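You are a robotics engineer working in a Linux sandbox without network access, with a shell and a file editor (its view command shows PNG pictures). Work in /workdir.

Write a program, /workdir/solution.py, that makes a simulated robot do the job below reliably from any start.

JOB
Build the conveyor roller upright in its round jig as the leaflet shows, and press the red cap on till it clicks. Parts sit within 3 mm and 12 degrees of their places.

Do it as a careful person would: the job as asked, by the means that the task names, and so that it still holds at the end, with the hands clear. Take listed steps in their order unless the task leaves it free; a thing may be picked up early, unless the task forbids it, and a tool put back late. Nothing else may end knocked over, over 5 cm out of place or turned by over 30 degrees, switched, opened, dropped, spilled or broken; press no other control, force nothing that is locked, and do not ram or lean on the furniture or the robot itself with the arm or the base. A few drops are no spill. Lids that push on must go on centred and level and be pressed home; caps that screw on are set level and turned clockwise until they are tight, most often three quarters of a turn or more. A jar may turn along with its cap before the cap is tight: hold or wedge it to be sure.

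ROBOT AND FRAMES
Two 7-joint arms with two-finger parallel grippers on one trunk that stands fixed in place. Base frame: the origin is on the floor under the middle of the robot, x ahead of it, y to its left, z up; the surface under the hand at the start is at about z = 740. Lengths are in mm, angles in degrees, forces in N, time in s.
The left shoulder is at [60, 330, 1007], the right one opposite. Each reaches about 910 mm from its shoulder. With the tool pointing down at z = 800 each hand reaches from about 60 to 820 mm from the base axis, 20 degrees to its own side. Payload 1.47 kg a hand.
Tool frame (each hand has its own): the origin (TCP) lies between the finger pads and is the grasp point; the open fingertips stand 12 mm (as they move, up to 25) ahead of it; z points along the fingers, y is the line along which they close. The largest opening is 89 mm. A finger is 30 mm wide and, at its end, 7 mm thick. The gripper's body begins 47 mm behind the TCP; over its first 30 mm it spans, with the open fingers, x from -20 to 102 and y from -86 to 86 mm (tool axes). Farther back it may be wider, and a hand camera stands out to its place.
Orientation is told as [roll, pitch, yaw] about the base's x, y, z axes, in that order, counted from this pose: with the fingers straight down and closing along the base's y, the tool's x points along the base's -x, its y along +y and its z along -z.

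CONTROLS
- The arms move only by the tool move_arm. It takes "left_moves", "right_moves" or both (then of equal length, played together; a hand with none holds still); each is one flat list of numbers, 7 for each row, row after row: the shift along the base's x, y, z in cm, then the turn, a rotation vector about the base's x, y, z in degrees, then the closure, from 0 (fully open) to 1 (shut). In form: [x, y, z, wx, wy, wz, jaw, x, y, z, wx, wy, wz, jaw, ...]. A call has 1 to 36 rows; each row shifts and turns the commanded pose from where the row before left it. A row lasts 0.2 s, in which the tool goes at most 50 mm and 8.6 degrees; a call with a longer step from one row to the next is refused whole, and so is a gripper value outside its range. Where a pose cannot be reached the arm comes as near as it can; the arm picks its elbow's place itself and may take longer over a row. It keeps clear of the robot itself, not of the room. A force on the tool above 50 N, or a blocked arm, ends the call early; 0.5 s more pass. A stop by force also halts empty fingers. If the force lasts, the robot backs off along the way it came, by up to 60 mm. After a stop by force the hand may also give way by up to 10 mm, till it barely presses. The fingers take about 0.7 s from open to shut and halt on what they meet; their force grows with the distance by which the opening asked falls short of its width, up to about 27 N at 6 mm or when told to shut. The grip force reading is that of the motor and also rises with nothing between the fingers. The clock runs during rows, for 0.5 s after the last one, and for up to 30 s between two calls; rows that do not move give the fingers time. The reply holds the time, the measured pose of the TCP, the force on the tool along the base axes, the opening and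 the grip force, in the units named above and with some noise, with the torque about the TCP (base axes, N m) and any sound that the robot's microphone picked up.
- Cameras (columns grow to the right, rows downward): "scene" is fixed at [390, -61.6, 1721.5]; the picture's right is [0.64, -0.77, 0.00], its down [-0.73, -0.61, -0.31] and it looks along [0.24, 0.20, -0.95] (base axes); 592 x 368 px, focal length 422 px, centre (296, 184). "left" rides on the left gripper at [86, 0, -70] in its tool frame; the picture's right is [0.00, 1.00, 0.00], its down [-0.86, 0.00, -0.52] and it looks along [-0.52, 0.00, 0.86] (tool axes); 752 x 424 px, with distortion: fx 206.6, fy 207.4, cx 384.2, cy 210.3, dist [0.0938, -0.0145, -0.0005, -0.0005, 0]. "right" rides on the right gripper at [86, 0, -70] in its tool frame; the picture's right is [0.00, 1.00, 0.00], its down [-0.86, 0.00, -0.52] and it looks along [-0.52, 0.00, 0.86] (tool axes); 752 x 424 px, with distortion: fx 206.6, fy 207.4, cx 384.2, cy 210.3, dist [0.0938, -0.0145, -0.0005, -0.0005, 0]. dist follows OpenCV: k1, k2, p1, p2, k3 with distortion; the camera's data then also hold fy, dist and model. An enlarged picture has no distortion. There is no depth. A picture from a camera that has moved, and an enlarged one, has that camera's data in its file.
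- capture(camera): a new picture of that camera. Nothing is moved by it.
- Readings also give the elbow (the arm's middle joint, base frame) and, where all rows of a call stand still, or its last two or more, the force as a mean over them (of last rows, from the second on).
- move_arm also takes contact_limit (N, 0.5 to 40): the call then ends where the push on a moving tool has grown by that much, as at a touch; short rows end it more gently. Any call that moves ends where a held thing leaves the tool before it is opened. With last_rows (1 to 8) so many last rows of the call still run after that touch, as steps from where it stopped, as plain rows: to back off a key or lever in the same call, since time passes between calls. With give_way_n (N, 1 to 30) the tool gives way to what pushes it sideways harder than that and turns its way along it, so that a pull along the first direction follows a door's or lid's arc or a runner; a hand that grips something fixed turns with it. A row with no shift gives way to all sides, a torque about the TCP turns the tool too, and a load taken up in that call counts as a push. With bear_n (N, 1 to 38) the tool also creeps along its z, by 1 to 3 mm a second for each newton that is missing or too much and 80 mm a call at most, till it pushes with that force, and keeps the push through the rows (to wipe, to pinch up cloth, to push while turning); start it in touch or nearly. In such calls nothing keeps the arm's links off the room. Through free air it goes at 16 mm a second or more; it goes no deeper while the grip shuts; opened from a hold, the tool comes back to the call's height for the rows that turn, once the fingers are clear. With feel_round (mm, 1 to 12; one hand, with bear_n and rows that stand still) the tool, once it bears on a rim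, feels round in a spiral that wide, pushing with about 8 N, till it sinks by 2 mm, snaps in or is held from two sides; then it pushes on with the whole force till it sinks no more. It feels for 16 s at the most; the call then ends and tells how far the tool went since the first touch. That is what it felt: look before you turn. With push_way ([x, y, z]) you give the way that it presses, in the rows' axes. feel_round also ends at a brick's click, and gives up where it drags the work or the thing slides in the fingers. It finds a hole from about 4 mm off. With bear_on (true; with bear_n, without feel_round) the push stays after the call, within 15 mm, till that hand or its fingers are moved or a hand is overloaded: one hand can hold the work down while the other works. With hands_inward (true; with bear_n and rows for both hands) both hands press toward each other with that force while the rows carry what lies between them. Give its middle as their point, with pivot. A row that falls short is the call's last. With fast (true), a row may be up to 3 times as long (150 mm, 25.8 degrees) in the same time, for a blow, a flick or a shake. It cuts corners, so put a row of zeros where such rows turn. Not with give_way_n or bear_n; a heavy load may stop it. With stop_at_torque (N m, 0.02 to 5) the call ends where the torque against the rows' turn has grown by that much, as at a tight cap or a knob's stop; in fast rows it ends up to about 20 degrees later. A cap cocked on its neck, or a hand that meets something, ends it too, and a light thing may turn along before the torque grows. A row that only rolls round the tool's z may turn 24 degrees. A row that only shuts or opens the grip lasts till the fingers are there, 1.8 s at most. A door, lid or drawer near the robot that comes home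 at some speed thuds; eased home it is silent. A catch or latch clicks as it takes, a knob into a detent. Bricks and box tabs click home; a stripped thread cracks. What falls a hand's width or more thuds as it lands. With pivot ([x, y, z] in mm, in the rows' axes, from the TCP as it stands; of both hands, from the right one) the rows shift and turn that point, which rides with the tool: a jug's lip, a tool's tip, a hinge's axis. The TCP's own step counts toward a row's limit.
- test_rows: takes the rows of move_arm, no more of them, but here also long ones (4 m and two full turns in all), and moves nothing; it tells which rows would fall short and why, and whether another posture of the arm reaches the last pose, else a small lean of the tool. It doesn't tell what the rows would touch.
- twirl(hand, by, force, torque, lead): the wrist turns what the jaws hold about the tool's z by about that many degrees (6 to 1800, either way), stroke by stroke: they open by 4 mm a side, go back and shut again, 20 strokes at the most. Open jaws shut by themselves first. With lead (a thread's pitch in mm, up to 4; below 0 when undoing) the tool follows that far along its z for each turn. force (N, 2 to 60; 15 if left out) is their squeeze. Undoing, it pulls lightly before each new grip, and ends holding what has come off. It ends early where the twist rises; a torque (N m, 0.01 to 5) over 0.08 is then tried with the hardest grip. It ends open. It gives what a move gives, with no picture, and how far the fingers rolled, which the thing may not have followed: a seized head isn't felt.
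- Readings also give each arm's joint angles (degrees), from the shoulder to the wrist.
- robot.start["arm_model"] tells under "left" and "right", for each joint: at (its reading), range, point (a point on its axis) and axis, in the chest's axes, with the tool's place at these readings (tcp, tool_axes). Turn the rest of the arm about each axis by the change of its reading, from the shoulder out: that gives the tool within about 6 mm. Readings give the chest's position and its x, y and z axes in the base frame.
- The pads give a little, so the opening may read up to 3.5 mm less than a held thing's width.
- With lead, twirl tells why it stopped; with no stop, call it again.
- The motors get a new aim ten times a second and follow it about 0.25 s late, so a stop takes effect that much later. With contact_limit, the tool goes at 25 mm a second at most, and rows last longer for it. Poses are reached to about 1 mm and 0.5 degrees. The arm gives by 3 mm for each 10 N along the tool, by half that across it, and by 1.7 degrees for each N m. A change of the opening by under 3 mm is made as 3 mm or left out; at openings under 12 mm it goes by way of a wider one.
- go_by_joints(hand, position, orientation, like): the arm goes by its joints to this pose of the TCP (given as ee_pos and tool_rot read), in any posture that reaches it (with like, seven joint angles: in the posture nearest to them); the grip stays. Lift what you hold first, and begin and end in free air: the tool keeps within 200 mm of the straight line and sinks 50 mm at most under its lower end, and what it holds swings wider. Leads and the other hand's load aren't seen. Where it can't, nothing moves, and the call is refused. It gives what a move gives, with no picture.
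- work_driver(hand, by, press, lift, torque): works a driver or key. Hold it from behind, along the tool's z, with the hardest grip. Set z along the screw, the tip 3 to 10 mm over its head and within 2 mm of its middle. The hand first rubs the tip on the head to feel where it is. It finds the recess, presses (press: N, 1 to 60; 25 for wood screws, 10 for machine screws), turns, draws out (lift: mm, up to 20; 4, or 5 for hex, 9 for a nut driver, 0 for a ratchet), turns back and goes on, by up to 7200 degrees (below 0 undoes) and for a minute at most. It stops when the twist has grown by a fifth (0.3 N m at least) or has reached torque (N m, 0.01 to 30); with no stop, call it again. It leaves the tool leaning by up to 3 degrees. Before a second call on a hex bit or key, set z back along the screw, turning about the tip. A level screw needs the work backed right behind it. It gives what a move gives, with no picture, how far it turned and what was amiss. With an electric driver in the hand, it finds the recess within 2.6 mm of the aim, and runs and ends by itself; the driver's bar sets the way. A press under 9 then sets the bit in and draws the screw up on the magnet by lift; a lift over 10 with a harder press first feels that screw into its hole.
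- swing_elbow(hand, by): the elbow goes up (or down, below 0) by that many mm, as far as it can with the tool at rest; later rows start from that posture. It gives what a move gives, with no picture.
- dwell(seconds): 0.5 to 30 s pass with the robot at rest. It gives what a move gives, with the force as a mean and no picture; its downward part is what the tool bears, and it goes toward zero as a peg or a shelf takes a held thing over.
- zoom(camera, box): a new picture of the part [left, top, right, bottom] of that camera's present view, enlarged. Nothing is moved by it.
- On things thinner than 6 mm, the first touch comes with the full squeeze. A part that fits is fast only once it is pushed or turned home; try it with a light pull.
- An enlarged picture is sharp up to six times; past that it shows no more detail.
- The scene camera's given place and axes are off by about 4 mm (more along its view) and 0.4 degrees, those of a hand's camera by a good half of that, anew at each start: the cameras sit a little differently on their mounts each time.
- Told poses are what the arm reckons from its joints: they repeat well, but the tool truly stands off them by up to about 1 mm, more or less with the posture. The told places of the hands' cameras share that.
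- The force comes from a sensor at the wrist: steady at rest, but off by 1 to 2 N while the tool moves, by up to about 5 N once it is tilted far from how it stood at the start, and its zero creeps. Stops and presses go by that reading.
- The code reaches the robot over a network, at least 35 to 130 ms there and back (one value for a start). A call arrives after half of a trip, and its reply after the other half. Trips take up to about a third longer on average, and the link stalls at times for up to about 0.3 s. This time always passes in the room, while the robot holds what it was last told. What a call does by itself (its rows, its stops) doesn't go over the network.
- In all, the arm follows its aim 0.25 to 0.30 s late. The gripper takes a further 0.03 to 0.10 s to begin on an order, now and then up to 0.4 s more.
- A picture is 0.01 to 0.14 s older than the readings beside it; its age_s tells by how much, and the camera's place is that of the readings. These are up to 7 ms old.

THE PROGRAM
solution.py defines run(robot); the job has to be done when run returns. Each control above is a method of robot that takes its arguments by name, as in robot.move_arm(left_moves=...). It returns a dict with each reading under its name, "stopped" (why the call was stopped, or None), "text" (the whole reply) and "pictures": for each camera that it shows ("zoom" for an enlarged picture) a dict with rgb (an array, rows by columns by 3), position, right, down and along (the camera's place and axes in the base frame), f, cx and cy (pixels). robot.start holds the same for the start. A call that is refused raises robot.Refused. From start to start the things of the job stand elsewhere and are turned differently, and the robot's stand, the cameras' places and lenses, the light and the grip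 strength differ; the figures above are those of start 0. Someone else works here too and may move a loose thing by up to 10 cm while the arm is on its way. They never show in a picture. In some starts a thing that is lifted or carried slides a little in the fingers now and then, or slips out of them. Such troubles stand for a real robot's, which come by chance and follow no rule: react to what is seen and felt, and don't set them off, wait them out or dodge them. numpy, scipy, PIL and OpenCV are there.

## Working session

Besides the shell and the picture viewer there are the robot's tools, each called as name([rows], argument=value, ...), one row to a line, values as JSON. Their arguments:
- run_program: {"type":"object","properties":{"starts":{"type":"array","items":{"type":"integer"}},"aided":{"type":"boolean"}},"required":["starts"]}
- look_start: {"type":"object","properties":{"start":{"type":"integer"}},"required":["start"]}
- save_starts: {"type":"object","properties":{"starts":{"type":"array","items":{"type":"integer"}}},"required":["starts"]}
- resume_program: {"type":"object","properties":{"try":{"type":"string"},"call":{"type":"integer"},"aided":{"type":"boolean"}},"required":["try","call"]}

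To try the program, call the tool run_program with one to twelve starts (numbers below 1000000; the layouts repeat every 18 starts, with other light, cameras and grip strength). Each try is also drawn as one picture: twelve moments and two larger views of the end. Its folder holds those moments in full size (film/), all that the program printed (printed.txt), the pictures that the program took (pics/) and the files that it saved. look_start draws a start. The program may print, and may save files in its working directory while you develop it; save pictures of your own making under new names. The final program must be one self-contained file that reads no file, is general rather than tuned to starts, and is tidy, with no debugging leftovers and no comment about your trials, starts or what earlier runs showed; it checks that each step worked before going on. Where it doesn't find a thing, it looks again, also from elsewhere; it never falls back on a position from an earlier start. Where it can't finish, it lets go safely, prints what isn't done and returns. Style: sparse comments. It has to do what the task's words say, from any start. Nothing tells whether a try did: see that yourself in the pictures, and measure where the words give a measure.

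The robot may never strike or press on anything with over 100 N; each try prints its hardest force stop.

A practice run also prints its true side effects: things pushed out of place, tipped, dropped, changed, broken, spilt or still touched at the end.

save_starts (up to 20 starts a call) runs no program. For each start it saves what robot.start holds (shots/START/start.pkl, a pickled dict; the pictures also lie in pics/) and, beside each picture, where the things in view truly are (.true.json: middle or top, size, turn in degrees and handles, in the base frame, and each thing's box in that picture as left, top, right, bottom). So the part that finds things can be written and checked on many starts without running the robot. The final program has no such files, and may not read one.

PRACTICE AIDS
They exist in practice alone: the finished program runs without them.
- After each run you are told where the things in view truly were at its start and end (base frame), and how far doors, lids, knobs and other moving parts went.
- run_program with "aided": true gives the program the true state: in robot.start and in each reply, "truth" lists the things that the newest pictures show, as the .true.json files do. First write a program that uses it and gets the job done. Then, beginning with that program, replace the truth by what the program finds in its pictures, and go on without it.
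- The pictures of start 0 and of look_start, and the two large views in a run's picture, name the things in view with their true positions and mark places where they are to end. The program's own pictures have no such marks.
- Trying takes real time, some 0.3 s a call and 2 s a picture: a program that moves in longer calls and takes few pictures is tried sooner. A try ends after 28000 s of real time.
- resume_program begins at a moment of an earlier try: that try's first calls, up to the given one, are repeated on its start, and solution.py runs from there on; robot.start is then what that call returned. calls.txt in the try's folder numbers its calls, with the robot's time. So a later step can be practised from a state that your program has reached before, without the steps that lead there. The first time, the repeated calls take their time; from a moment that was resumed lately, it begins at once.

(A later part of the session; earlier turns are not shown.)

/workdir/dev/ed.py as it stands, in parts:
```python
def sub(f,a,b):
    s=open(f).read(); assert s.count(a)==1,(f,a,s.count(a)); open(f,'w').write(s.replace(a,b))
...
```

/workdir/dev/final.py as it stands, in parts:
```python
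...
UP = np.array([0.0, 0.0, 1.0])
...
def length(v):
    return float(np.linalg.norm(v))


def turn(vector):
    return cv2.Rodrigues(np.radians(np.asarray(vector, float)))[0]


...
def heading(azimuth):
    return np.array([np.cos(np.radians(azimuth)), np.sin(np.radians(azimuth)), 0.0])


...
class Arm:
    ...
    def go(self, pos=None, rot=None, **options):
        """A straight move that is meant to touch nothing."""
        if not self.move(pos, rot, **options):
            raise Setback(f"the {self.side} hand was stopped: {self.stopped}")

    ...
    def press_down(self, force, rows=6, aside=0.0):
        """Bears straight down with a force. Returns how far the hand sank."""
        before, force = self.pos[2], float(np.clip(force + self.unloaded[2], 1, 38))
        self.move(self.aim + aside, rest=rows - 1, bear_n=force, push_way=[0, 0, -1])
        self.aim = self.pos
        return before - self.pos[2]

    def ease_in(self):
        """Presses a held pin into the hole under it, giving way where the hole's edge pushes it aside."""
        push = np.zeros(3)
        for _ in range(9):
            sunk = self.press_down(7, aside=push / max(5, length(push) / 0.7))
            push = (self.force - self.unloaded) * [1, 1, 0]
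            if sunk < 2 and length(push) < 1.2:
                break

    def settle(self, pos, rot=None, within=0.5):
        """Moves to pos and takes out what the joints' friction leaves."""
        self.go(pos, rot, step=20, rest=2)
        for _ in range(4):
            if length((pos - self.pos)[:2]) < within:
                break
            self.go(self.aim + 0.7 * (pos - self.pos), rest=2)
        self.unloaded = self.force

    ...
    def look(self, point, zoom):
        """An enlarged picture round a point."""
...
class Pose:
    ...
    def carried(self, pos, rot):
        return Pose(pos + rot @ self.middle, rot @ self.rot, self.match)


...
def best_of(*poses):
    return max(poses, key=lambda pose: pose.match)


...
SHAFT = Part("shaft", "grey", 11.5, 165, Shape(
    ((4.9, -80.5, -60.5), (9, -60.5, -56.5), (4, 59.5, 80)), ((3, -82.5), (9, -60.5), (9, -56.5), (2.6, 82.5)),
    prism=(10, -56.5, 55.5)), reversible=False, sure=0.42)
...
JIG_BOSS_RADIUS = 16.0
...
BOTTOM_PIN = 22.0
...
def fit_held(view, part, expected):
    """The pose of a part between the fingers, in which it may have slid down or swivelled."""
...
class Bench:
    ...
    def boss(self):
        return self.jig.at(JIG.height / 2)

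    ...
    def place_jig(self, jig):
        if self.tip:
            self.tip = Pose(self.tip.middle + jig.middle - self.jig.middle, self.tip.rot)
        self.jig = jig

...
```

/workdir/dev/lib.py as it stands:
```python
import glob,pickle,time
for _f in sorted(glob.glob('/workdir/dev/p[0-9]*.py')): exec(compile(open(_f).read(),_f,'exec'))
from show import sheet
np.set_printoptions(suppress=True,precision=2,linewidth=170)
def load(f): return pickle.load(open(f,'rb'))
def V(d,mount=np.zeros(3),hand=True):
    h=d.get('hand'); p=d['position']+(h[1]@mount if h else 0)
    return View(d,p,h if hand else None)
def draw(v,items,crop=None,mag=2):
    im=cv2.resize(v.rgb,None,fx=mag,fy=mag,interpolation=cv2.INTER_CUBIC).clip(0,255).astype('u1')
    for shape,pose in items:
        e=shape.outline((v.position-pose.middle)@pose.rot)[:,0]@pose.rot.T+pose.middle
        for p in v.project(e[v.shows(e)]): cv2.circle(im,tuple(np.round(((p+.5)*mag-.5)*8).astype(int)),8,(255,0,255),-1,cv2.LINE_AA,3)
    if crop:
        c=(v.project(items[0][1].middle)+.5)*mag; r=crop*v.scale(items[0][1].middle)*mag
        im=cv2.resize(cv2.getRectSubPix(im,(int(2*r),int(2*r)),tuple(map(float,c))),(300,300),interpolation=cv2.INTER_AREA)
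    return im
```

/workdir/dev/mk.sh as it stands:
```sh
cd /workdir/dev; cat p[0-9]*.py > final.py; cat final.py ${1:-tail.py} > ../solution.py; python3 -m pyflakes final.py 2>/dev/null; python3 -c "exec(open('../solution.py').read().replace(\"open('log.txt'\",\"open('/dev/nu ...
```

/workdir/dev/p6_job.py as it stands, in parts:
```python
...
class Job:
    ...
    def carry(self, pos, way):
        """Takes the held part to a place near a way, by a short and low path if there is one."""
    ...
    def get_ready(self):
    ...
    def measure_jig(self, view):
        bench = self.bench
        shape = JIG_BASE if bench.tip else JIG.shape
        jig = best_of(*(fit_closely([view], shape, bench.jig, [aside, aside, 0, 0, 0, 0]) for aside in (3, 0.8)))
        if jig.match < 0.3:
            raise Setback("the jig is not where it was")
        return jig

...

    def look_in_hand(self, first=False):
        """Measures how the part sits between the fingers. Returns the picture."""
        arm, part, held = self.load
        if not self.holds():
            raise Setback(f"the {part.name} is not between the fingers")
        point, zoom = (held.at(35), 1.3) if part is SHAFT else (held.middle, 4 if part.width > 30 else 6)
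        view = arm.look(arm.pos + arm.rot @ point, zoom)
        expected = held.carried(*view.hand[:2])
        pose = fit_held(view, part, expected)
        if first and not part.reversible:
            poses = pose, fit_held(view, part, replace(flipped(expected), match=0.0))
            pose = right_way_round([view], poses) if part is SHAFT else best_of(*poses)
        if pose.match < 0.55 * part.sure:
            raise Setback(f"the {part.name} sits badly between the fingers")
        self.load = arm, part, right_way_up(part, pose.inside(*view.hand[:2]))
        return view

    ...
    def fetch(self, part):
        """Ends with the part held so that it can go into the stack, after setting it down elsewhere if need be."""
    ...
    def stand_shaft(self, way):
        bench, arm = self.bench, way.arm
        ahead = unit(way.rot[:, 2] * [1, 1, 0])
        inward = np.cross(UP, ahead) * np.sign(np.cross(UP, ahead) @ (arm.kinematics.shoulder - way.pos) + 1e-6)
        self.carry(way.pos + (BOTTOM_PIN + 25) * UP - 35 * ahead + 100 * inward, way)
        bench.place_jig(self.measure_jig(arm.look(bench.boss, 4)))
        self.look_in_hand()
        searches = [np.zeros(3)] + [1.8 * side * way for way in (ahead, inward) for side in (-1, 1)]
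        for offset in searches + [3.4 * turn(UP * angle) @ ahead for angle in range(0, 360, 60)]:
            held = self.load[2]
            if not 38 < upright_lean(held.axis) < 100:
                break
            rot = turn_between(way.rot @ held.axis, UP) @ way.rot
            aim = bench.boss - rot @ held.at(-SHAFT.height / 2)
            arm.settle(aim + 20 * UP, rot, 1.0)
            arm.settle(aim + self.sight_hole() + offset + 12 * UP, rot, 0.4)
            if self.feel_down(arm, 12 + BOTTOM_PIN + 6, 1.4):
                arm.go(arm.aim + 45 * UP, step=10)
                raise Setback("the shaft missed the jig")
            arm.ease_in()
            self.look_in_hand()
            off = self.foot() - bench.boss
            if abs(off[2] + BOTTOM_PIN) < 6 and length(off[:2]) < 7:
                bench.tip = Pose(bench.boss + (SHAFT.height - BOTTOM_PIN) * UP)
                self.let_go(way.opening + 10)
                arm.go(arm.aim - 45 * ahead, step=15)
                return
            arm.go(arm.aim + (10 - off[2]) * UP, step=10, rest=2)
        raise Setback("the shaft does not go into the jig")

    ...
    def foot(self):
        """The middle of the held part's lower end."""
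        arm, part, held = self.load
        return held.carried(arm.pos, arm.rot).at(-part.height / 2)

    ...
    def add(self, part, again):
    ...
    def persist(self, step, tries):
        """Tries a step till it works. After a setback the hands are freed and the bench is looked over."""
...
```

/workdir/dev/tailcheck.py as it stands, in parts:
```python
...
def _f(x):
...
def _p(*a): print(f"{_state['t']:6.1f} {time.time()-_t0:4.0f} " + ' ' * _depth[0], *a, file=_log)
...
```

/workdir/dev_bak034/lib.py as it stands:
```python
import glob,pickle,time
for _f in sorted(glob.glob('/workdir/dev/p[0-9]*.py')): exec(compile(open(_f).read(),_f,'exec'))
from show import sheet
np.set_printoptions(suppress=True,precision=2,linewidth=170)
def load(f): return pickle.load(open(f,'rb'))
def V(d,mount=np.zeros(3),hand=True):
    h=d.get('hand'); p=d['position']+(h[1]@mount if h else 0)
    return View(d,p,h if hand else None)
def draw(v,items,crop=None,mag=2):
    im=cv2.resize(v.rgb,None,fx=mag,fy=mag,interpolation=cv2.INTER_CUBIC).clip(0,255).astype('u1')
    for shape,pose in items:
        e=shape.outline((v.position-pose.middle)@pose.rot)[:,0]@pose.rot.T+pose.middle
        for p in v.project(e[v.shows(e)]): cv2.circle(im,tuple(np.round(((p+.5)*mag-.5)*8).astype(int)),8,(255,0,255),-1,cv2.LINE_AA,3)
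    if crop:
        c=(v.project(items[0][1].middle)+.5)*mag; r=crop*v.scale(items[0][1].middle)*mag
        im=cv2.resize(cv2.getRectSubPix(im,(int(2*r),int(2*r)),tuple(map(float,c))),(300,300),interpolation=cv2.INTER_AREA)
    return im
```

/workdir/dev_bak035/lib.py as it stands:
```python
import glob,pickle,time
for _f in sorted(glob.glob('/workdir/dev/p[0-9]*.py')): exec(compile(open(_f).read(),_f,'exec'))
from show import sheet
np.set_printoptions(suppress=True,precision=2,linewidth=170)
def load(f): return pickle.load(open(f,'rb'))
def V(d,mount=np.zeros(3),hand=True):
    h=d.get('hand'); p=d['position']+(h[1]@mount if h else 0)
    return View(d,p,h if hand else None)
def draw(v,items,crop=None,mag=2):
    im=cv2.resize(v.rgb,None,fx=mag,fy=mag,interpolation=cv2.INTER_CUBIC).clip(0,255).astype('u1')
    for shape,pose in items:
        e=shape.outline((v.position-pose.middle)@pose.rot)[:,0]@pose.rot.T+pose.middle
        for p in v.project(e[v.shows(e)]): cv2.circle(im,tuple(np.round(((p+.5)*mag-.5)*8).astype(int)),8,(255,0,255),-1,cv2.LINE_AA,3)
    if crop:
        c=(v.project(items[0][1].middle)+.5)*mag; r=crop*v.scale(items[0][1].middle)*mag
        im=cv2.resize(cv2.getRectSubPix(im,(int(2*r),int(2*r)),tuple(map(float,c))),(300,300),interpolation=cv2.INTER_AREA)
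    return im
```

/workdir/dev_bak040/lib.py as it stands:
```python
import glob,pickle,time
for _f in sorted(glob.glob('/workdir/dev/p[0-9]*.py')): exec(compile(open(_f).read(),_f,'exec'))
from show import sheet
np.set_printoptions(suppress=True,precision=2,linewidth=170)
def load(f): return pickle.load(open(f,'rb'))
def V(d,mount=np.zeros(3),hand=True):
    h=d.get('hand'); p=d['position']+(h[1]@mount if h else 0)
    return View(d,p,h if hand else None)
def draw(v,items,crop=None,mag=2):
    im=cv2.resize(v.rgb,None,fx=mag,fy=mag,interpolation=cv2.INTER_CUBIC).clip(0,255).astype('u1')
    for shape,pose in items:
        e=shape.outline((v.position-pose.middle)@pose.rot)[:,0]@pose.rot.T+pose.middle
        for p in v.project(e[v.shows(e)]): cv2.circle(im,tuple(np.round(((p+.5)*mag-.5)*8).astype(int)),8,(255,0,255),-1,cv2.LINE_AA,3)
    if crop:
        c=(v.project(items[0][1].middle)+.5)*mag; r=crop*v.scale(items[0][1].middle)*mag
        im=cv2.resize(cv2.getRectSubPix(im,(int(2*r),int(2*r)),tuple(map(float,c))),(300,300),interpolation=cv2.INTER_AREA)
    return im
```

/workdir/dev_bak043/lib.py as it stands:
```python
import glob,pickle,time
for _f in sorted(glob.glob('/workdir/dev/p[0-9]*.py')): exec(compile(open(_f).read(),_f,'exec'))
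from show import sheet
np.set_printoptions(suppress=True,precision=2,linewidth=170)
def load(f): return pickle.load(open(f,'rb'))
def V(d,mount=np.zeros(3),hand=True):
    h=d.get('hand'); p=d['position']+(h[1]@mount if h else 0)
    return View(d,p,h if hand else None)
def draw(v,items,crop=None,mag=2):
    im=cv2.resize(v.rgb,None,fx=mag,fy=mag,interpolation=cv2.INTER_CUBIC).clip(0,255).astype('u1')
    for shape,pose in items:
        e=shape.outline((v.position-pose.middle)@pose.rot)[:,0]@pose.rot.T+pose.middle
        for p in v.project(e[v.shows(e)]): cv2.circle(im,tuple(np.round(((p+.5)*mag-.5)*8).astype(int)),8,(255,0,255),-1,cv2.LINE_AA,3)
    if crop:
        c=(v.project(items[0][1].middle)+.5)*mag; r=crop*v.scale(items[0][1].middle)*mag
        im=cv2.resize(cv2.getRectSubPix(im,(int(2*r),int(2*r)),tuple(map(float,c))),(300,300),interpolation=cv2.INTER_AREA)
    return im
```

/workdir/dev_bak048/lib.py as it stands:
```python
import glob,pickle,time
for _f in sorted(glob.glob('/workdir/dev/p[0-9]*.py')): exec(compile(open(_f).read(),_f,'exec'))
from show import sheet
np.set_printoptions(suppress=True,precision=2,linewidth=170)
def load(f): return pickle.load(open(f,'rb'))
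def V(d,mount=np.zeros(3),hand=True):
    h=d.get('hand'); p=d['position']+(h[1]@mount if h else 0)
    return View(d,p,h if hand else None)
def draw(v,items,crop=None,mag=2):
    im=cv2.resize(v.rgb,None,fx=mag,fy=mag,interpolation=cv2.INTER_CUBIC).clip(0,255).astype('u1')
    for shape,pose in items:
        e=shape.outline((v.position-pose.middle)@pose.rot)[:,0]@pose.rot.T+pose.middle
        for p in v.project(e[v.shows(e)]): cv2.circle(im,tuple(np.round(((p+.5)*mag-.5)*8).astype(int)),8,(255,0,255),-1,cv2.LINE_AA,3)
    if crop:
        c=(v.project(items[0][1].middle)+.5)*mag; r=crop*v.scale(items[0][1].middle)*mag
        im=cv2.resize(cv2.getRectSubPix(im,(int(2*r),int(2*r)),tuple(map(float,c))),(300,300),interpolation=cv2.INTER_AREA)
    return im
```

```bash
cd /workdir && python - <<'E'
import glob,re,collections
c=collections.Counter(); ex=[]
for f in sorted(glob.glob('runs/0[34]*/log.txt')):
    n=None; leans=[]
    for l in open(f):
        if re.search(r' stand_shaft Reach',l): n=0; leans=[]
        elif n is not None and 'sight_hole' in l: n+=1
        elif n is not None and 'look_in_hand ->' in l: leans.append(re.search(r'lean ([-\d.]+)',l)[1])
        elif n is not None and ('inspect' in l or 'come_over' in l and n or '!!' in l):
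            c[n]+=1
            if n>1: ex.append((f[5:-8],n,leans))
            n=None
print(c)
for e in ex: print(e)
E
grep -n "def stand_shaft" -A30 dev/p6_job.py | head -3; cat dev/ed.py
```

```text
Counter({1: 81, 0: 26, 2: 2, 11: 1})
('035_start109', 2, ['80.7', '80.7', '81.6'])
('035_start90', 11, ['91.0', '90.8', '90.0', '90.0', '89.4', '89.4', '89.4', '89.4', '89.4', '89.4', '89.4', '89.4'])
('038_start126', 2, ['86.3', '86.3', '86.3'])
421:    def stand_shaft(self, way):
422-        bench, arm = self.bench, way.arm
423-        ahead = unit(way.rot[:, 2] * [1, 1, 0])
def sub(f,a,b):
    s=open(f).read(); assert s.count(a)==1,(f,a,s.count(a)); open(f,'w').write(s.replace(a,b))
def between(f,a,b,new):
    s=open(f).read(); assert s.count(a)==1,(f,a,s.count(a)); i=s.index(a); j=s.index(b,i+1) if b else len(s); open(f,'w').write(s[:i]+new+s[j:])
```

```bash
cd /workdir/dev && python - <<'E'
from ed import *
f='p6_job.py'
sub(f,'''    def look_in_hand(self, first=False):
        """Measures how the part sits between the fingers. Returns the picture."""
''','''    def look_in_hand(self, first=False, earlier=None):
        """Measures how the part sits between the fingers, which may be as it sat earlier. Returns the picture."""
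''')
sub(f,'''        pose = fit_held(view, part, expected)
        if first and''','''        pose = fit_held(view, part, expected)
        if earlier:
            pose = best_of(pose, fit_held(view, part, earlier.carried(*view.hand[:2])))
        if first and''')
sub(f,'''        self.carry(way.pos + (BOTTOM_PIN + 25) * UP - 35 * ahead + 100 * inward, way)
        bench.place_jig(self.measure_jig(arm.look(bench.boss, 4)))
        self.look_in_hand()
        searches = [np.zeros(3)] + [1.8 * side * way for way in (ahead, inward) for side in (-1, 1)]
        for offset in searches + [3.4 * turn(UP * angle) @ ahead for angle in range(0, 360, 60)]:
            held = self.load[2]
''','''        # The shaft is measured beside the jig, whose edges look much like its collar.
        beside, held = way.pos + (BOTTOM_PIN + 25) * UP - 35 * ahead + 100 * inward, None
        self.carry(beside, way)
        searches = [np.zeros(3)] + [1.8 * side * axis for axis in (ahead, inward) for side in (-1, 1)]
        for offset in searches + [3.4 * turn(UP * angle) @ ahead for angle in range(0, 360, 60)]:
            bench.place_jig(self.measure_jig(arm.look(bench.boss, 4)))
            self.look_in_hand(earlier=held)
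            held = self.load[2]
''')
sub(f,'''            arm.go(arm.aim + (10 - off[2]) * UP, step=10, rest=2)
''','''            arm.go(arm.aim + (20 - off[2]) * UP, step=10)
            arm.go(beside, way.rot, step=25, rest=2)
''')
E
cp tailcheck.py tailmiss.py && cat >> tailmiss.py <<'E'
_sight = Job.sight_hole; _miss = [0]
def _sight2(self):
    _miss[0] += 1
    r = _sight(self)
    if _miss[0] <= 2:
        r = r + 6.5 * heading(_miss[0] * 130 + self.bench.boss[1]); _p('   FORCED MISS', _f(r))
    return r
Job.sight_hole = _sight2
def _build(self):
    self.persist(lambda again: self.get_ready(), 4)
    self.persist(lambda again: self.add(SHAFT, again), 3)
Job.build = _build
E
sh mk.sh tailmiss.py; diff verified_049.py final.py; awk 'length>120' final.py | wc -l
```

```text
1690,1691c1690,1691
<     def look_in_hand(self, first=False):
<         """Measures how the part sits between the fingers. Returns the picture."""
---
>     def look_in_hand(self, first=False, earlier=None):
>         """Measures how the part sits between the fingers, which may be as it sat earlier. Returns the picture."""
1698a1699,1700
>         if earlier:
>             pose = best_of(pose, fit_held(view, part, earlier.carried(*view.hand[:2])))
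1882,1885c1884,1887
<         self.carry(way.pos + (BOTTOM_PIN + 25) * UP - 35 * ahead + 100 * inward, way)
<         bench.place_jig(self.measure_jig(arm.look(bench.boss, 4)))
<         self.look_in_hand()
<         searches = [np.zeros(3)] + [1.8 * side * way for way in (ahead, inward) for side in (-1, 1)]
---
>         # The shaft is measured beside the jig, whose edges look much like its collar.
>         beside, held = way.pos + (BOTTOM_PIN + 25) * UP - 35 * ahead + 100 * inward, None
>         self.carry(beside, way)
>         searches = [np.zeros(3)] + [1.8 * side * axis for axis in (ahead, inward) for side in (-1, 1)]
1886a1889,1890
>             bench.place_jig(self.measure_jig(arm.look(bench.boss, 4)))
>             self.look_in_hand(earlier=held)
1905c1909,1910
<             arm.go(arm.aim + (10 - off[2]) * UP, step=10, rest=2)
---
>             arm.go(arm.aim + (20 - off[2]) * UP, step=10)
>             arm.go(beside, way.rot, step=25, rest=2)
0
```

run_program(starts=[1035,1041,1034,1036,1042], aided=true)

```text
start 1035: the program ran to its end; ended at 467 s after 278 calls; force stops 0; side effects: none; picture: runs/050_start1035/film.png
truly, at the start (base frame, mm): round roller jig middle [679.0, 332.0, 766.0], turned -165.0 degrees; six-sided roller shaft middle [600.0, 40.0, 767.0], turned -87.0 degrees; black conveyor wheel middle [658.0, 212.0, 753.0], turned 28.0 degrees; long white spacer middle [662.0, 138.0, 764.0], turned 103.0 degrees; black conveyor wheel middle [510.0, -32.0, 749.0], turned 1.0 degrees; short blue spacer middle [505.0, -202.0, 749.0], turned -88.0 degrees; black conveyor wheel middle [580.0, 292.0, 753.0], turned 83.0 degrees; orange drive gear middle [718.0, 13.0, 754.0], turned 59.0 degrees; yellow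 bearing bush middle [728.0, 101.0, 753.0], turned 11.0 degrees; red retaining cap middle [817.0, -64.0, 753.0], turned -147.0 degrees; blue resist-coated plate middle [162.0, 660.0, 1052.0], turned -90.0 degrees; roller kit board middle [675.0, 40.0, 754.0], turned -90.0 degrees; plate cassette middle [140.0, 660.0, 979.0], turned -90.0 degrees
truly, at the end (base frame, mm): round roller jig middle [679.0, 332.0, 766.0], turned -166.0 degrees; six-sided roller shaft middle [680.0, 332.0, 847.0], turned 40.0 degrees; black conveyor wheel middle [658.0, 212.0, 753.0], turned 28.0 degrees; long white spacer middle [662.0, 138.0, 764.0], turned 103.0 degrees; black conveyor wheel middle [510.0, -32.0, 749.0], turned 2.0 degrees; short blue spacer middle [505.0, -202.0, 749.0], turned -88.0 degrees; black conveyor wheel middle [580.0, 292.0, 753.0], turned 83.0 degrees; orange drive gear middle [718.0, 13.0, 754.0], turned 59.0 degrees; yellow bearing bush middle [728.0, 101.0, 753.0], turned 11.0 degrees; red retaining cap middle [817.0, -64.0, 753.0], turned -147.0 degrees; blue resist-coated plate middle [222.0, 660.0, 1052.0], turned -90.0 degrees; blue resist-coated plate middle [192.0, 660.0, 1052.0], turned -90.0 degrees; blue resist-coated plate middle [162.0, 660.0, 1052.0], turned -90.0 degrees; plate cassette middle [140.0, 660.0, 979.0], turned -90.0 degrees
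Setback: the shaft does not go into the jig.

start 1041: the program ran to its end; ended at 223 s after 140 calls; force stops 0; side effects: none; picture: runs/050_start1041/film.png
truly, at the start (base frame, mm): round roller jig middle [655.0, 289.0, 766.0], turned 71.0 degrees; six-sided roller shaft middle [550.0, -11.0, 767.0], turned -95.0 degrees; black conveyor wheel middle [491.0, -99.0, 753.0], turned -176.0 degrees; long white spacer middle [484.0, -253.0, 764.0], turned 130.0 degrees; black conveyor wheel middle [663.0, 42.0, 753.0], turned -173.0 degrees; short blue spacer middle [684.0, -70.0, 757.0], turned -128.0 degrees; black conveyor wheel middle [552.0, 175.0, 753.0], turned 90.0 degrees; orange drive gear middle [548.0, -313.0, 754.0], turned -112.0 degrees; yellow bearing bush middle [520.0, -172.0, 753.0], turned 144.0 degrees; red retaining cap middle [607.0, -303.0, 753.0], turned 52.0 degrees; roller kit board middle [625.0, -10.0, 754.0], turned -90.0 degrees
truly, at the end (base frame, mm): round roller jig middle [655.0, 289.0, 766.0], turned 71.0 degrees; six-sided roller shaft middle [655.0, 289.0, 847.0], turned 10.0 degrees; black conveyor wheel middle [491.0, -99.0, 753.0], turned -176.0 degrees; long white spacer middle [484.0, -253.0, 764.0], turned 130.0 degrees; black conveyor wheel middle [663.0, 42.0, 753.0], turned -173.0 degrees; short blue spacer middle [684.0, -70.0, 757.0], turned -128.0 degrees; black conveyor wheel middle [552.0, 175.0, 753.0], turned 90.0 degrees; orange drive gear middle [548.0, -313.0, 754.0], turned -112.0 degrees; yellow bearing bush middle [520.0, -172.0, 753.0], turned 144.0 degrees; red retaining cap middle [607.0, -303.0, 753.0], turned 52.0 degrees; blue resist-coated plate middle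 [172.0, 610.0, 1052.0], turned -90.0 degrees; blue resist-coated plate middle [112.0, 610.0, 1052.0], turned -90.0 degrees; plate cassette middle [90.0, 610.0, 979.0], turned -90.0 degrees

start 1034: the program ran to its end; ended at 444 s after 266 calls; force stops 0; side effects: none; picture: runs/050_start1034/film.png
truly, at the start (base frame, mm): round roller jig middle [794.0, -88.0, 766.0], turned 85.0 degrees; six-sided roller shaft middle [600.0, -11.0, 767.0], turned -135.0 degrees; black conveyor wheel middle [592.0, 216.0, 753.0], turned -113.0 degrees; long white spacer middle [741.0, -270.0, 764.0], turned 9.0 degrees; black conveyor wheel middle [678.0, 108.0, 753.0], turned 77.0 degrees; short blue spacer middle [542.0, 61.0, 757.0], turned 145.0 degrees; black conveyor wheel middle [680.0, 270.0, 753.0], turned -23.0 degrees; orange drive gear middle [516.0, -172.0, 751.0], turned -63.0 degrees; yellow bearing bush middle [606.0, -138.0, 753.0], turned 42.0 degrees; red retaining cap middle [705.0, -211.0, 753.0], turned -64.0 degrees; roller kit board middle [675.0, -10.0, 754.0], turned -90.0 degrees
truly, at the end (base frame, mm): round roller jig middle [794.0, -88.0, 766.0], turned 85.0 degrees; six-sided roller shaft middle [794.0, -88.0, 847.0], turned -1.0 degrees; black conveyor wheel middle [592.0, 216.0, 753.0], turned -113.0 degrees; long white spacer middle [741.0, -270.0, 764.0], turned 9.0 degrees; black conveyor wheel middle [678.0, 108.0, 753.0], turned 77.0 degrees; short blue spacer middle [542.0, 61.0, 757.0], turned 145.0 degrees; black conveyor wheel middle [680.0, 270.0, 753.0], turned -23.0 degrees; orange drive gear middle [516.0, -172.0, 751.0], turned -63.0 degrees; yellow bearing bush middle [606.0, -138.0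, 753.0], turned 42.0 degrees; red retaining cap middle [705.0, -211.0, 753.0], turned -64.0 degrees
Setback: the shaft does not go into the jig.

start 1036: the program ran to its end; ended at 438 s after 261 calls; force stops 0; side effects: none; picture: runs/050_start1036/film.png
truly, at the start (base frame, mm): round roller jig middle [575.0, 197.0, 766.0], turned -14.0 degrees; six-sided roller shaft middle [600.0, -11.0, 767.0], turned -53.0 degrees; black conveyor wheel middle [542.0, 85.0, 753.0], turned -55.0 degrees; long white spacer middle [572.0, -138.0, 764.0], turned 59.0 degrees; black conveyor wheel middle [700.0, 68.0, 753.0], turned 169.0 degrees; short blue spacer middle [615.0, -230.0, 757.0], turned 146.0 degrees; black conveyor wheel middle [538.0, -4.0, 753.0], turned 104.0 degrees; orange drive gear middle [520.0, -196.0, 753.0], turned 148.0 degrees; yellow bearing bush middle [684.0, -303.0, 753.0], turned 126.0 degrees; red retaining cap middle [842.0, -85.0, 748.0], turned 96.0 degrees; roller kit board middle [675.0, -10.0, 754.0], turned -90.0 degrees
truly, at the end (base frame, mm): round roller jig middle [575.0, 197.0, 766.0], turned -13.0 degrees; six-sided roller shaft middle [575.0, 197.0, 847.0], turned -20.0 degrees; black conveyor wheel middle [542.0, 85.0, 753.0], turned -55.0 degrees; long white spacer middle [572.0, -138.0, 764.0], turned 59.0 degrees; black conveyor wheel middle [700.0, 68.0, 753.0], turned 169.0 degrees; short blue spacer middle [615.0, -230.0, 757.0], turned 146.0 degrees; black conveyor wheel middle [538.0, -4.0, 753.0], turned 104.0 degrees; orange drive gear middle [520.0, -196.0, 753.0], turned 148.0 degrees; yellow bearing bush middle [684.0, -303.0, 753.0], turned 126.0 degrees; red retaining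 cap middle [842.0, -85.0, 748.0], turned 96.0 degrees; plate cassette middle [140.0, 610.0, 979.0], turned -90.0 degrees
Setback: the shaft does not go into the jig.

start 1042: the program ran to its end; ended at 229 s after 150 calls; force stops 0; side effects: none; picture: runs/050_start1042/film.png
truly, at the start (base frame, mm): round roller jig middle [598.0, -167.0, 766.0], turned -125.0 degrees; six-sided roller shaft middle [550.0, 39.0, 767.0], turned -61.0 degrees; black conveyor wheel middle [487.0, 128.0, 753.0], turned -141.0 degrees; long white spacer middle [747.0, -215.0, 764.0], turned 136.0 degrees; black conveyor wheel middle [520.0, 278.0, 753.0], turned 112.0 degrees; short blue spacer middle [514.0, -69.0, 757.0], turned 129.0 degrees; black conveyor wheel middle [611.0, 363.0, 753.0], turned -17.0 degrees; orange drive gear middle [498.0, 46.0, 754.0], turned 121.0 degrees; yellow bearing bush middle [562.0, -267.0, 753.0], turned -89.0 degrees; red retaining cap middle [672.0, -35.0, 753.0], turned -13.0 degrees; roller kit board middle [625.0, 40.0, 754.0], turned -90.0 degrees
truly, at the end (base frame, mm): round roller jig middle [598.0, -167.0, 766.0], turned -125.0 degrees; six-sided roller shaft middle [598.0, -168.0, 847.0], turned -65.0 degrees; black conveyor wheel middle [487.0, 128.0, 753.0], turned -141.0 degrees; long white spacer middle [747.0, -215.0, 764.0], turned 136.0 degrees; black conveyor wheel middle [520.0, 278.0, 753.0], turned 112.0 degrees; short blue spacer middle [514.0, -69.0, 757.0], turned 129.0 degrees; black conveyor wheel middle [611.0, 363.0, 753.0], turned -17.0 degrees; orange drive gear middle [498.0, 46.0, 754.0], turned 121.0 degrees; yellow bearing bush middle [562.0, -267.0, 753.0], turned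 -89.0 degrees; red retaining cap middle [672.0, -35.0, 753.0], turned -13.0 degrees; blue resist-coated plate middle [172.0, 660.0, 1052.0], turned -90.0 degrees; blue resist-coated plate middle [142.0, 660.0, 1052.0], turned -90.0 degrees; blue resist-coated plate middle [112.0, 660.0, 1052.0], turned -90.0 degrees
```

```bash
cd /workdir && cp dev/verified_049.py solution.py; for s in 1034 1036; do echo == $s; awk '/stand_shaft Reach/{c++} c==1' runs/050_start$s/log.txt | grep "look_in_hand\|sight_hole\|measure_jig" | cut -c15-100 | head -26; done
```

```text
== 1034
 measure_jig -> Pose([795.2, -88.4, 766.6] tilt 0.0@0 spin 0.0 m 0.62)  v12
 look_in_hand -> view13 held [0.7, -0.0, 15.7] lean 78.7 roll -0.0 m 0.49 w 11.2
 sight_hole -> [-0.3, 0.7, 0.0] 
 look_in_hand -> view15 held [1.9, -0.0, 15.1] lean 78.7 roll -0.0 m 0.51 w 11.2
 measure_jig -> Pose([795.0, -88.1, 766.6] tilt 0.0@0 spin 0.0 m 0.61)  v16
 look_in_hand -> view17 held [0.6, -0.1, 15.8] lean 78.7 roll -0.0 m 0.50 w 11.2
 sight_hole -> [-0.7, -0.0, 0.0] 
 look_in_hand -> view19 held [2.1, -0.1, 14.9] lean 78.7 roll -0.0 m 0.51 w 11.2
 measure_jig -> Pose([795.1, -88.3, 766.6] tilt 0.0@0 spin 0.0 m 0.60)  v20
 look_in_hand -> view21 held [0.7, -0.0, 15.7] lean 78.7 roll -0.0 m 0.50 w 11.2
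 sight_hole -> [-0.6, 0.2, 0.0] 
 look_in_hand -> view23 held [0.7, -0.1, 15.7] lean 78.7 roll -0.0 m 0.45 w 11.2
 measure_jig -> Pose([794.9, -88.3, 766.6] tilt 0.0@0 spin 0.0 m 0.58)  v24
 look_in_hand -> view25 held [0.7, -0.0, 15.6] lean 78.7 roll -0.0 m 0.50 w 11.2
 sight_hole -> [-0.8, 0.1, 0.0] 
 look_in_hand -> view27 held [2.0, -0.1, 15.1] lean 78.7 roll -0.0 m 0.44 w 11.2
 measure_jig -> Pose([794.9, -87.8, 766.6] tilt 0.0@0 spin 0.0 m 0.57)  v28
 look_in_hand -> view29 held [0.7, -0.0, 15.8] lean 78.7 roll -0.0 m 0.49 w 11.2
 sight_hole -> [-0.5, -0.7, 0.0] 
 look_in_hand -> view31 held [0.7, -0.0, 15.7] lean 78.7 roll -0.0 m 0.49 w 11.2
 measure_jig -> Pose([795.2, -88.1, 766.6] tilt 0.0@0 spin 0.0 m 0.57)  v32
 look_in_hand -> view33 held [0.7, -0.0, 15.6] lean 78.7 roll -0.0 m 0.50 w 11.2
 sight_hole -> [-0.8, -0.1, 0.0] 
 look_in_hand -> view35 held [1.9, -0.1, 15.5] lean 78.7 roll -0.0 m 0.45 w 11.2
 measure_jig -> Pose([795.1, -88.3, 766.6] tilt 0.0@0 spin 0.0 m 0.59)  v36
 look_in_hand -> view37 held [0.7, -0.0, 16.0] lean 78.7 roll -0.0 m 0.50 w 11.2
== 1036
 measure_jig -> Pose([575.9, 197.6, 766.7] tilt 0.0@0 spin 0.0 m 0.73)  v10
 look_in_hand -> view11 held [0.3, 0.0, 16.8] lean 78.4 roll 0.0 m 0.52 w 11.2
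 sight_hole -> [-0.2, -0.3, 0.0] 
 look_in_hand -> view13 held [0.2, 0.1, 17.2] lean 78.5 roll 0.0 m 0.47 w 11.2
 measure_jig -> Pose([575.7, 197.1, 766.7] tilt 0.0@0 spin 0.0 m 0.72)  v14
 look_in_hand -> view15 held [0.2, 0.1, 16.8] lean 78.4 roll 0.0 m 0.53 w 11.2
 sight_hole -> [0.1, 0.1, 0.0] 
 look_in_hand -> view17 held [0.2, 0.1, 17.0] lean 78.5 roll 0.0 m 0.53 w 11.2
 measure_jig -> Pose([575.7, 197.6, 766.7] tilt 0.0@0 spin 0.0 m 0.73)  v18
 look_in_hand -> view19 held [0.1, -0.0, 17.0] lean 78.7 roll 0.0 m 0.49 w 11.2
 sight_hole -> [0.0, -0.5, 0.0] 
 look_in_hand -> view21 held [-0.0, -0.1, 17.4] lean 78.8 roll 0.0 m 0.43 w 11.2
 measure_jig -> Pose([576.1, 197.6, 766.7] tilt 0.0@0 spin 0.0 m 0.72)  v22
 look_in_hand -> view23 held [1.7, -0.2, 17.1] lean 79.6 roll 0.0 m 0.47 w 11.2
 sight_hole -> [-0.2, 0.2, 0.0] 
 look_in_hand -> view25 held [-0.7, -0.4, 19.1] lean 80.3 roll 0.1 m 0.40 w 11.2
 measure_jig -> Pose([576.0, 197.5, 766.7] tilt 0.0@0 spin 0.0 m 0.73)  v26
 look_in_hand -> view27 held [1.6, -0.3, 17.2] lean 79.7 roll 0.0 m 0.44 w 11.2
 sight_hole -> [-0.2, 0.3, 0.0] 
 look_in_hand -> view29 held [-0.8, -0.5, 19.4] lean 80.5 roll 0.0 m 0.38 w 11.2
 measure_jig -> Pose([575.9, 197.8, 766.7] tilt 0.0@0 spin 0.0 m 0.72)  v30
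 look_in_hand -> view31 held [1.4, -0.3, 17.9] lean 80.5 roll 0.1 m 0.44 w 11.2
 sight_hole -> [0.0, 0.1, 0.0] 
 look_in_hand -> view33 held [-1.2, -0.6, 20.4] lean 81.4 roll 0.1 m 0.35 w 11.2
 measure_jig -> Pose([576.0, 197.5, 766.7] tilt 0.0@0 spin 0.0 m 0.73)  v34
 look_in_hand -> view35 held [-0.3, -0.4, 17.8] lean 79.7 roll 0.3 m 0.44 w 11.2
```

```bash
cd /workdir/dev && cat > t_miss.py <<'E'
from lib import *
import sys
for s in sys.argv[1:]:
    vs=load(f'../runs/{s}/views.pkl'); print('==',s)
    for k,d in enumerate(vs[9:30],9):
        t=[x for x in (d['truth'] or []) if 'shaft' in x['name']] if isinstance(d['truth'],list) else d['truth']
        if k==9: print(str(d['truth'])[:400])
        if t and isinstance(t,list):
            pos,rot,w=d['hand']; print(k,t[0]['centre'],'tilt',t[0].get('tilt'),'in hand',(np.array(t[0]['centre'])-pos)@rot,'w',w)
E
python t_miss.py 050_start1034 | head -30
```

```text
== 050_start1034
[{'name': 'round roller jig', 'centre': [794.0, -88.0, 766.0], 'size': [90.0, 90.0, 41.0], 'yaw': 85.0, 'tilt': 0, 'foot_top_z': [746.0, 787.0]}, {'name': 'six-sided roller shaft', 'centre': [600.0, -11.0, 767.0], 'size': [18.0, 18.0, 165.0], 'yaw': -135.0, 'tilt': 90, 'foot_top_z': [758.0, 776.0]}, {'name': 'black conveyor wheel', 'centre': [592.0, 216.0, 753.0], 'size': [50.0, 50.0, 14.0], 'yaw'
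9 [600.0, -11.0, 767.0] tilt 90 in hand [-141.46   -0.49  131.43] w 88.9
10 [600.0, -11.0, 767.0] tilt 90 in hand [11.74  0.12 56.9 ] w 88.9
11 [600.0, -11.0, 817.0] tilt 90 in hand [ 0.72  0.48 14.66] w 11.2
12 [759.0, 12.0, 894.0] tilt 1 in hand [ 0.29 -0.37 14.8 ] w 11.2
13 [759.0, 12.0, 894.0] tilt 1 in hand [ 0.3  -0.37 14.81] w 11.2
14 [794.0, -89.0, 889.0] tilt 0 in hand [-0.24  0.12 14.75] w 11.2
15 [798.0, -84.0, 870.0] tilt 1 in hand [ 0.69  0.42 14.54] w 11.2
16 [759.0, 13.0, 889.0] tilt 1 in hand [ 0.01 -0.23 14.75] w 11.2
17 [759.0, 13.0, 889.0] tilt 1 in hand [ 0.01 -0.24 14.75] w 11.2
18 [795.0, -87.0, 885.0] tilt 1 in hand [ 0.55 -0.43 15.39] w 11.2
19 [785.0, -87.0, 870.0] tilt 1 in hand [ 0.61 -0.56 15.05] w 11.2
20 [759.0, 13.0, 890.0] tilt 1 in hand [ 0.49 -0.1  15.15] w 11.2
21 [759.0, 13.0, 890.0] tilt 1 in hand [ 0.49 -0.1  15.15] w 11.2
22 [795.0, -88.0, 885.0] tilt 1 in hand [-0.09  0.27 15.22] w 11.2
23 [795.0, -88.0, 869.0] tilt 1 in hand [-0.25 -0.23 14.92] w 11.2
24 [758.0, 13.0, 889.0] tilt 1 in hand [ 0.16 -0.1  14.61] w 11.2
25 [759.0, 13.0, 889.0] tilt 1 in hand [ 0.38 -0.1  15.59] w 11.2
26 [794.0, -88.0, 884.0] tilt 0 in hand [ 0.07  0.34 14.88] w 11.2
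27 [793.0, -90.0, 870.0] tilt 1 in hand [ 0.7  -0.26 14.85] w 11.2
28 [758.0, 13.0, 890.0] tilt 1 in hand [ 0.99 -0.1  14.32] w 11.2
29 [758.0, 13.0, 890.0] tilt 1 in hand [ 0.99 -0.1  14.32] w 11.2
```

```bash
cd /workdir && grep -ln "feel_round" dev/*.py dev_bak0*/p*.py runs/*/solution.py 2>/dev/null | tr '\n' ' '; echo; grep -h "feel_round" dev/*.py | sort | uniq | cut -c1-200 | head; cd dev; cat > t_miss.py <<'E'
from lib import *
import sys,re
for s in sys.argv[1:]:
    vs=load(f'../runs/{s}/views.pkl'); print('==',s)
    log=open(f'../runs/{s}/log.txt').read().split('\n'); out=[]
    for i,l in enumerate(log):
        if 'sight_hole' in l:
            m=next((re.search(r'look_in_hand -> view(\d+)',x) for x in log[i:i+12] if 'look_in_hand' in x),None)
            if m:
                T={x['name']:np.array(x['centre']) for x in vs[int(m[1])]['truth']}
                if 'six-sided roller shaft' in T and 'round roller jig' in T:
                    d=T['six-sided roller shaft']-T['round roller jig']; out.append(f'({d[0]:.0f},{d[1]:.0f},{d[2]-81:.0f})')
    print(' '.join(out))
E
python t_miss.py 050_start1034 050_start1035 050_start1036 050_start1041 050_start1042
```

```text
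runs/019_start3/solution.py 
== 050_start1034
(4,4,23) (-9,1,23) (1,0,22) (-1,-2,23) (-1,1,22) (3,0,22) (1,2,23) (-3,2,23) (-4,-1,23) (-2,-3,23) (1,-4,23) (1,0,1)
== 050_start1035
(-2,6,23) (-6,-6,23) (2,-1,22) (0,-3,23) (-1,0,1) (2,1,22) (0,3,23) (-3,1,23) (-3,-1,23) (-1,-4,23) (2,-3,23) (1,0,1)
== 050_start1036
(5,-3,23) (-3,6,23) (0,0,22) (-1,-1,22) (-1,2,23) (2,0,22) (-1,3,23) (-3,3,23) (-4,0,23) (-2,-3,23) (2,-2,22) (0,0,1)
== 050_start1041
(4,5,23) (-8,-3,23) (2,0,22) (1,-2,22) (0,1,1)
== 050_start1042
(5,-4,22) (-1,8,23) (1,-2,22) (2,0,22) (0,-1,1)
```

```bash
cd /workdir && grep -n "feel_round" -B8 -A6 runs/019_start3/solution.py | cut -c1-170 | head -40; cat runs/019_start3/printed.txt | cut -c1-300 | head -20; awk '/stand_shaft Reach/{c++} c==1' runs/050_start1035/log.txt | grep "look_in_hand" | cut -c15-100 | head -12
```

```text
4-        t=[x for x in r.get('truth') or [] if 'shaft' in x['name'] or 'jig' in x['name']]
5-        print(n,r['t'],r['left_ee_pos'],r['left_tool_rot'],'F',r.get('left_mean force',r['left_force']),r['left_torque'],r['stopped'],[(x['centre'],x.get('tilt')) for x
6-    def mv(n,row,k,**o): r=robot.move_arm(left_moves=(row+[0,0,0,1])*k,**o); show(n,r); return r
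7-    mv('rest',[0,0,0],3)
8-    mv('down4',[0,0,-.14],27,contact_limit=4)
9-    mv('rest',[0,0,0],3)
10-    mv('down12',[0,0,-.14],15,contact_limit=12)
11-    mv('rest',[0,0,0],3)
12:    r=mv('feel',[0,0,0],3,bear_n=10,push_way=[0,0,-1],feel_round=4); print(r['text'][-500:])
13-    mv('rest',[0,0,0],3)
rest 116.2 [684.0, 50.3, 880.8] [-0.2, 78.4, 160.0] F [0.8, 1.76, -1.53] [-0.09, -0.03, -0.27] None [([698.0, 46.0, 766.0], 0), ([698.0, 46.0, 881.0], 0)] 
down4 119.2 [684.0, 50.7, 867.3] [-0.1, 78.3, 160.1] F [0.1, 1.6, -2.2] [-0.1, -0.05, -0.25] stopped in row 12 (left hand): the force on the tool changed by as much as was asked; the commanded pose now lies on the row's line, as far along as the tool got [([698.0, 46.0, 766.0], 0), ([698.0, 46.0, 86
rest 120.5 [684.3, 50.8, 868.6] [-0.2, 78.4, 160.0] F [0.15, 1.56, -2.26] [-0.09, -0.06, -0.24] None [([698.0, 46.0, 766.0], 0), ([698.0, 46.0, 869.0], 0)] 
down12 122.6 [684.4, 50.2, 867.2] [-0.6, 78.7, 159.6] F [0.8, 1.8, -1.4] [-0.06, 0.01, -0.28] stopped in row 8 (left hand): the force on the tool changed by as much as was asked; the commanded pose now lies on the row's line, as far along as the tool got [([698.0, 46.0, 766.0], 0), ([698.0, 45.0, 86
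rest 123.8 [684.5, 50.2, 867.5] [-0.5, 78.7, 159.7] F [0.38, 1.91, -1.68] [-0.07, 0.04, -0.29] None [([698.0, 46.0, 766.0], 0), ([698.0, 46.0, 868.0], 0)] 
feel 142.3 [680.9, 53.4, 847.2] [1.4, 80.3, 161.1] F [0.35, 1.58, 5.64] [-0.27, -0.34, -0.23] None [([697.0, 47.0, 767.0], 1), ([695.0, 49.0, 848.0], 2)] chest axes: [[1.0, 0.0, 0.0], [0.0, 1.0, 0.0001], [0.0, -0.0001, 1.0]]
[0.3, 40.1, -180.0]
right_force: [-0.3, 0.6, -0.1]
right_mean force: [-0.35, 0.5, 0.05]
right_torque: [-0.09, -0.04, -0.03]
right_grip_width: 88.8
right_grip_force: 0.0
right_joint angles: [-0.1, -72.6, 8.5, 159.3, 5.4, 53.1, 3.8]
right_elbow: [-204.0, -321.9, 1143.9]
left joints allow a turn about the tool's z of: [290.0, -280.0]
the left tool went since the first touch: [-3.3, 2.8, -0.1]
chest position: [-0.1, -0.3, 1006.8]
chest axes: [[1.0, 0.0, 0.0], [0.0, 1.0, 0.0001], [0.0, -0.0001, 1.0]]
rest 143.5 [680.8, 53.8, 847.2] [1.0, 80.1, 160.7] F [8.42, -2.7, 6.25] [-0.21, -0.29, -0.21] None [([697.0, 48.0, 767.0], 1), ([695.0, 49.0, 848.0], 2)] 
 look_in_hand -> view11 held [-0.0, -0.4, 17.1] lean 68.4 roll -0.0 m 0.50 w 11.6
 look_in_hand -> view13 held [-0.3, -0.4, 17.3] lean 68.7 roll -0.0 m 0.48 w 11.6
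 look_in_hand -> view15 held [-0.3, -0.4, 17.5] lean 68.7 roll -0.0 m 0.50 w 11.6
 look_in_hand -> view17 held [-1.5, -0.4, 15.8] lean 70.7 roll -0.0 m 0.53 w 11.6
 look_in_hand -> view19 held [-0.2, -0.4, 17.5] lean 68.7 roll -0.0 m 0.51 w 11.6
 look_in_hand -> view21 held [-0.6, -0.4, 16.5] lean 69.5 roll -0.0 m 0.47 w 11.6
 look_in_hand -> view23 held [-0.4, -0.4, 17.4] lean 68.9 roll -0.0 m 0.50 w 11.6
 look_in_hand -> view25 held [-0.3, -0.4, 17.1] lean 68.9 roll -0.0 m 0.45 w 11.6
 look_in_hand -> view27 held [-0.4, -0.4, 17.5] lean 68.9 roll -0.0 m 0.50 w 11.6
 look_in_hand -> view29 held [-2.0, -0.5, 15.2] lean 72.3 roll -0.1 m 0.49 w 11.6
 look_in_hand -> view31 held [-0.5, -0.4, 17.4] lean 69.4 roll -0.1 m 0.49 w 11.6
 look_in_hand -> view33 held [-1.7, -0.4, 16.5] lean 70.5 roll -0.1 m 0.47 w 11.6
```

```bash
cd /workdir/dev && python - <<'E'
from ed import *
import glob
fa=[g for g in glob.glob('p[0-9]*.py') if 'def ease_in' in open(g).read()][0]
sub(fa,'''    def settle(self, pos''','''    def wiggle_in(self):
        """Works a pin that has caught on the hole's edge round in a small circle, till it sinks."""
        circle = [np.zeros(3)] + [1.4 * heading(azimuth) for azimuth in range(0, 360, 60)]
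        for step in np.diff(circle, axis=0):
            if self.press_down(8, aside=step) > 3:
                return self.ease_in()

    def settle(self, pos''')
f='p6_job.py'
sub(f,'''        searches = [np.zeros(3)] + [1.8 * side * axis for axis in (ahead, inward) for side in (-1, 1)]
        for offset in searches + [3.4 * turn(UP * angle) @ ahead for angle in range(0, 360, 60)]:
''','''        for offset in [0, 0] + [3 * turn(UP * angle) @ ahead for angle in (0, 180, 60, 240, 120, 300)]:
''')
sub(f,'''            arm.ease_in()
            self.look_in_hand()
''','''            arm.ease_in()
            if self.foot()[2] > bench.boss[2] - 6:
                arm.wiggle_in()
            self.look_in_hand()
''')
sub(f,"length(off[:2]) < 7:","length(off[:2]) < JIG_BOSS_RADIUS - 3:")
E
cp tailcheck.py tailmiss.py && cat >> tailmiss.py <<'E'
_sight = Job.sight_hole; _off = [np.zeros(3)]; _tries = [0]; _wig = []
def _sight2(self):
    _tries[0] += 1
    return _sight(self) + _off[0]
Job.sight_hole = _sight2
_w = Arm.wiggle_in
def _w2(self):
    z = self.pos[2]; _w(self); _wig.append(round(z - self.pos[2]))
Arm.wiggle_in = _w2
class _In(Exception): pass
def _build(self):
    self.persist(lambda again: self.get_ready(), 4)
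    way = self.fetch(SHAFT); real = self.let_go
    def fake(opening): raise _In
    for k, size in enumerate((1.3, 1.8, 1.8, 2.3, 3.5)):
        _off[0] = size * heading(k * 137 + self.bench.boss[1]); _tries[0] = 0; del _wig[:]
        self.let_go = fake if k < 4 else real
        try: self.stand_shaft(way); r = 'in'
        except _In: r = 'in'; self.bench.tip = None; way.arm.go(way.arm.aim + 45 * UP, step=5)
        except Setback as e: r = str(e)
        print(size, r, 'tries', _tries[0], 'wiggles sank', _wig)
    self.let_go = real
Job.build = _build
E
sh mk.sh tailmiss.py; awk 'length>120' final.py | wc -l
```

```text
0
```

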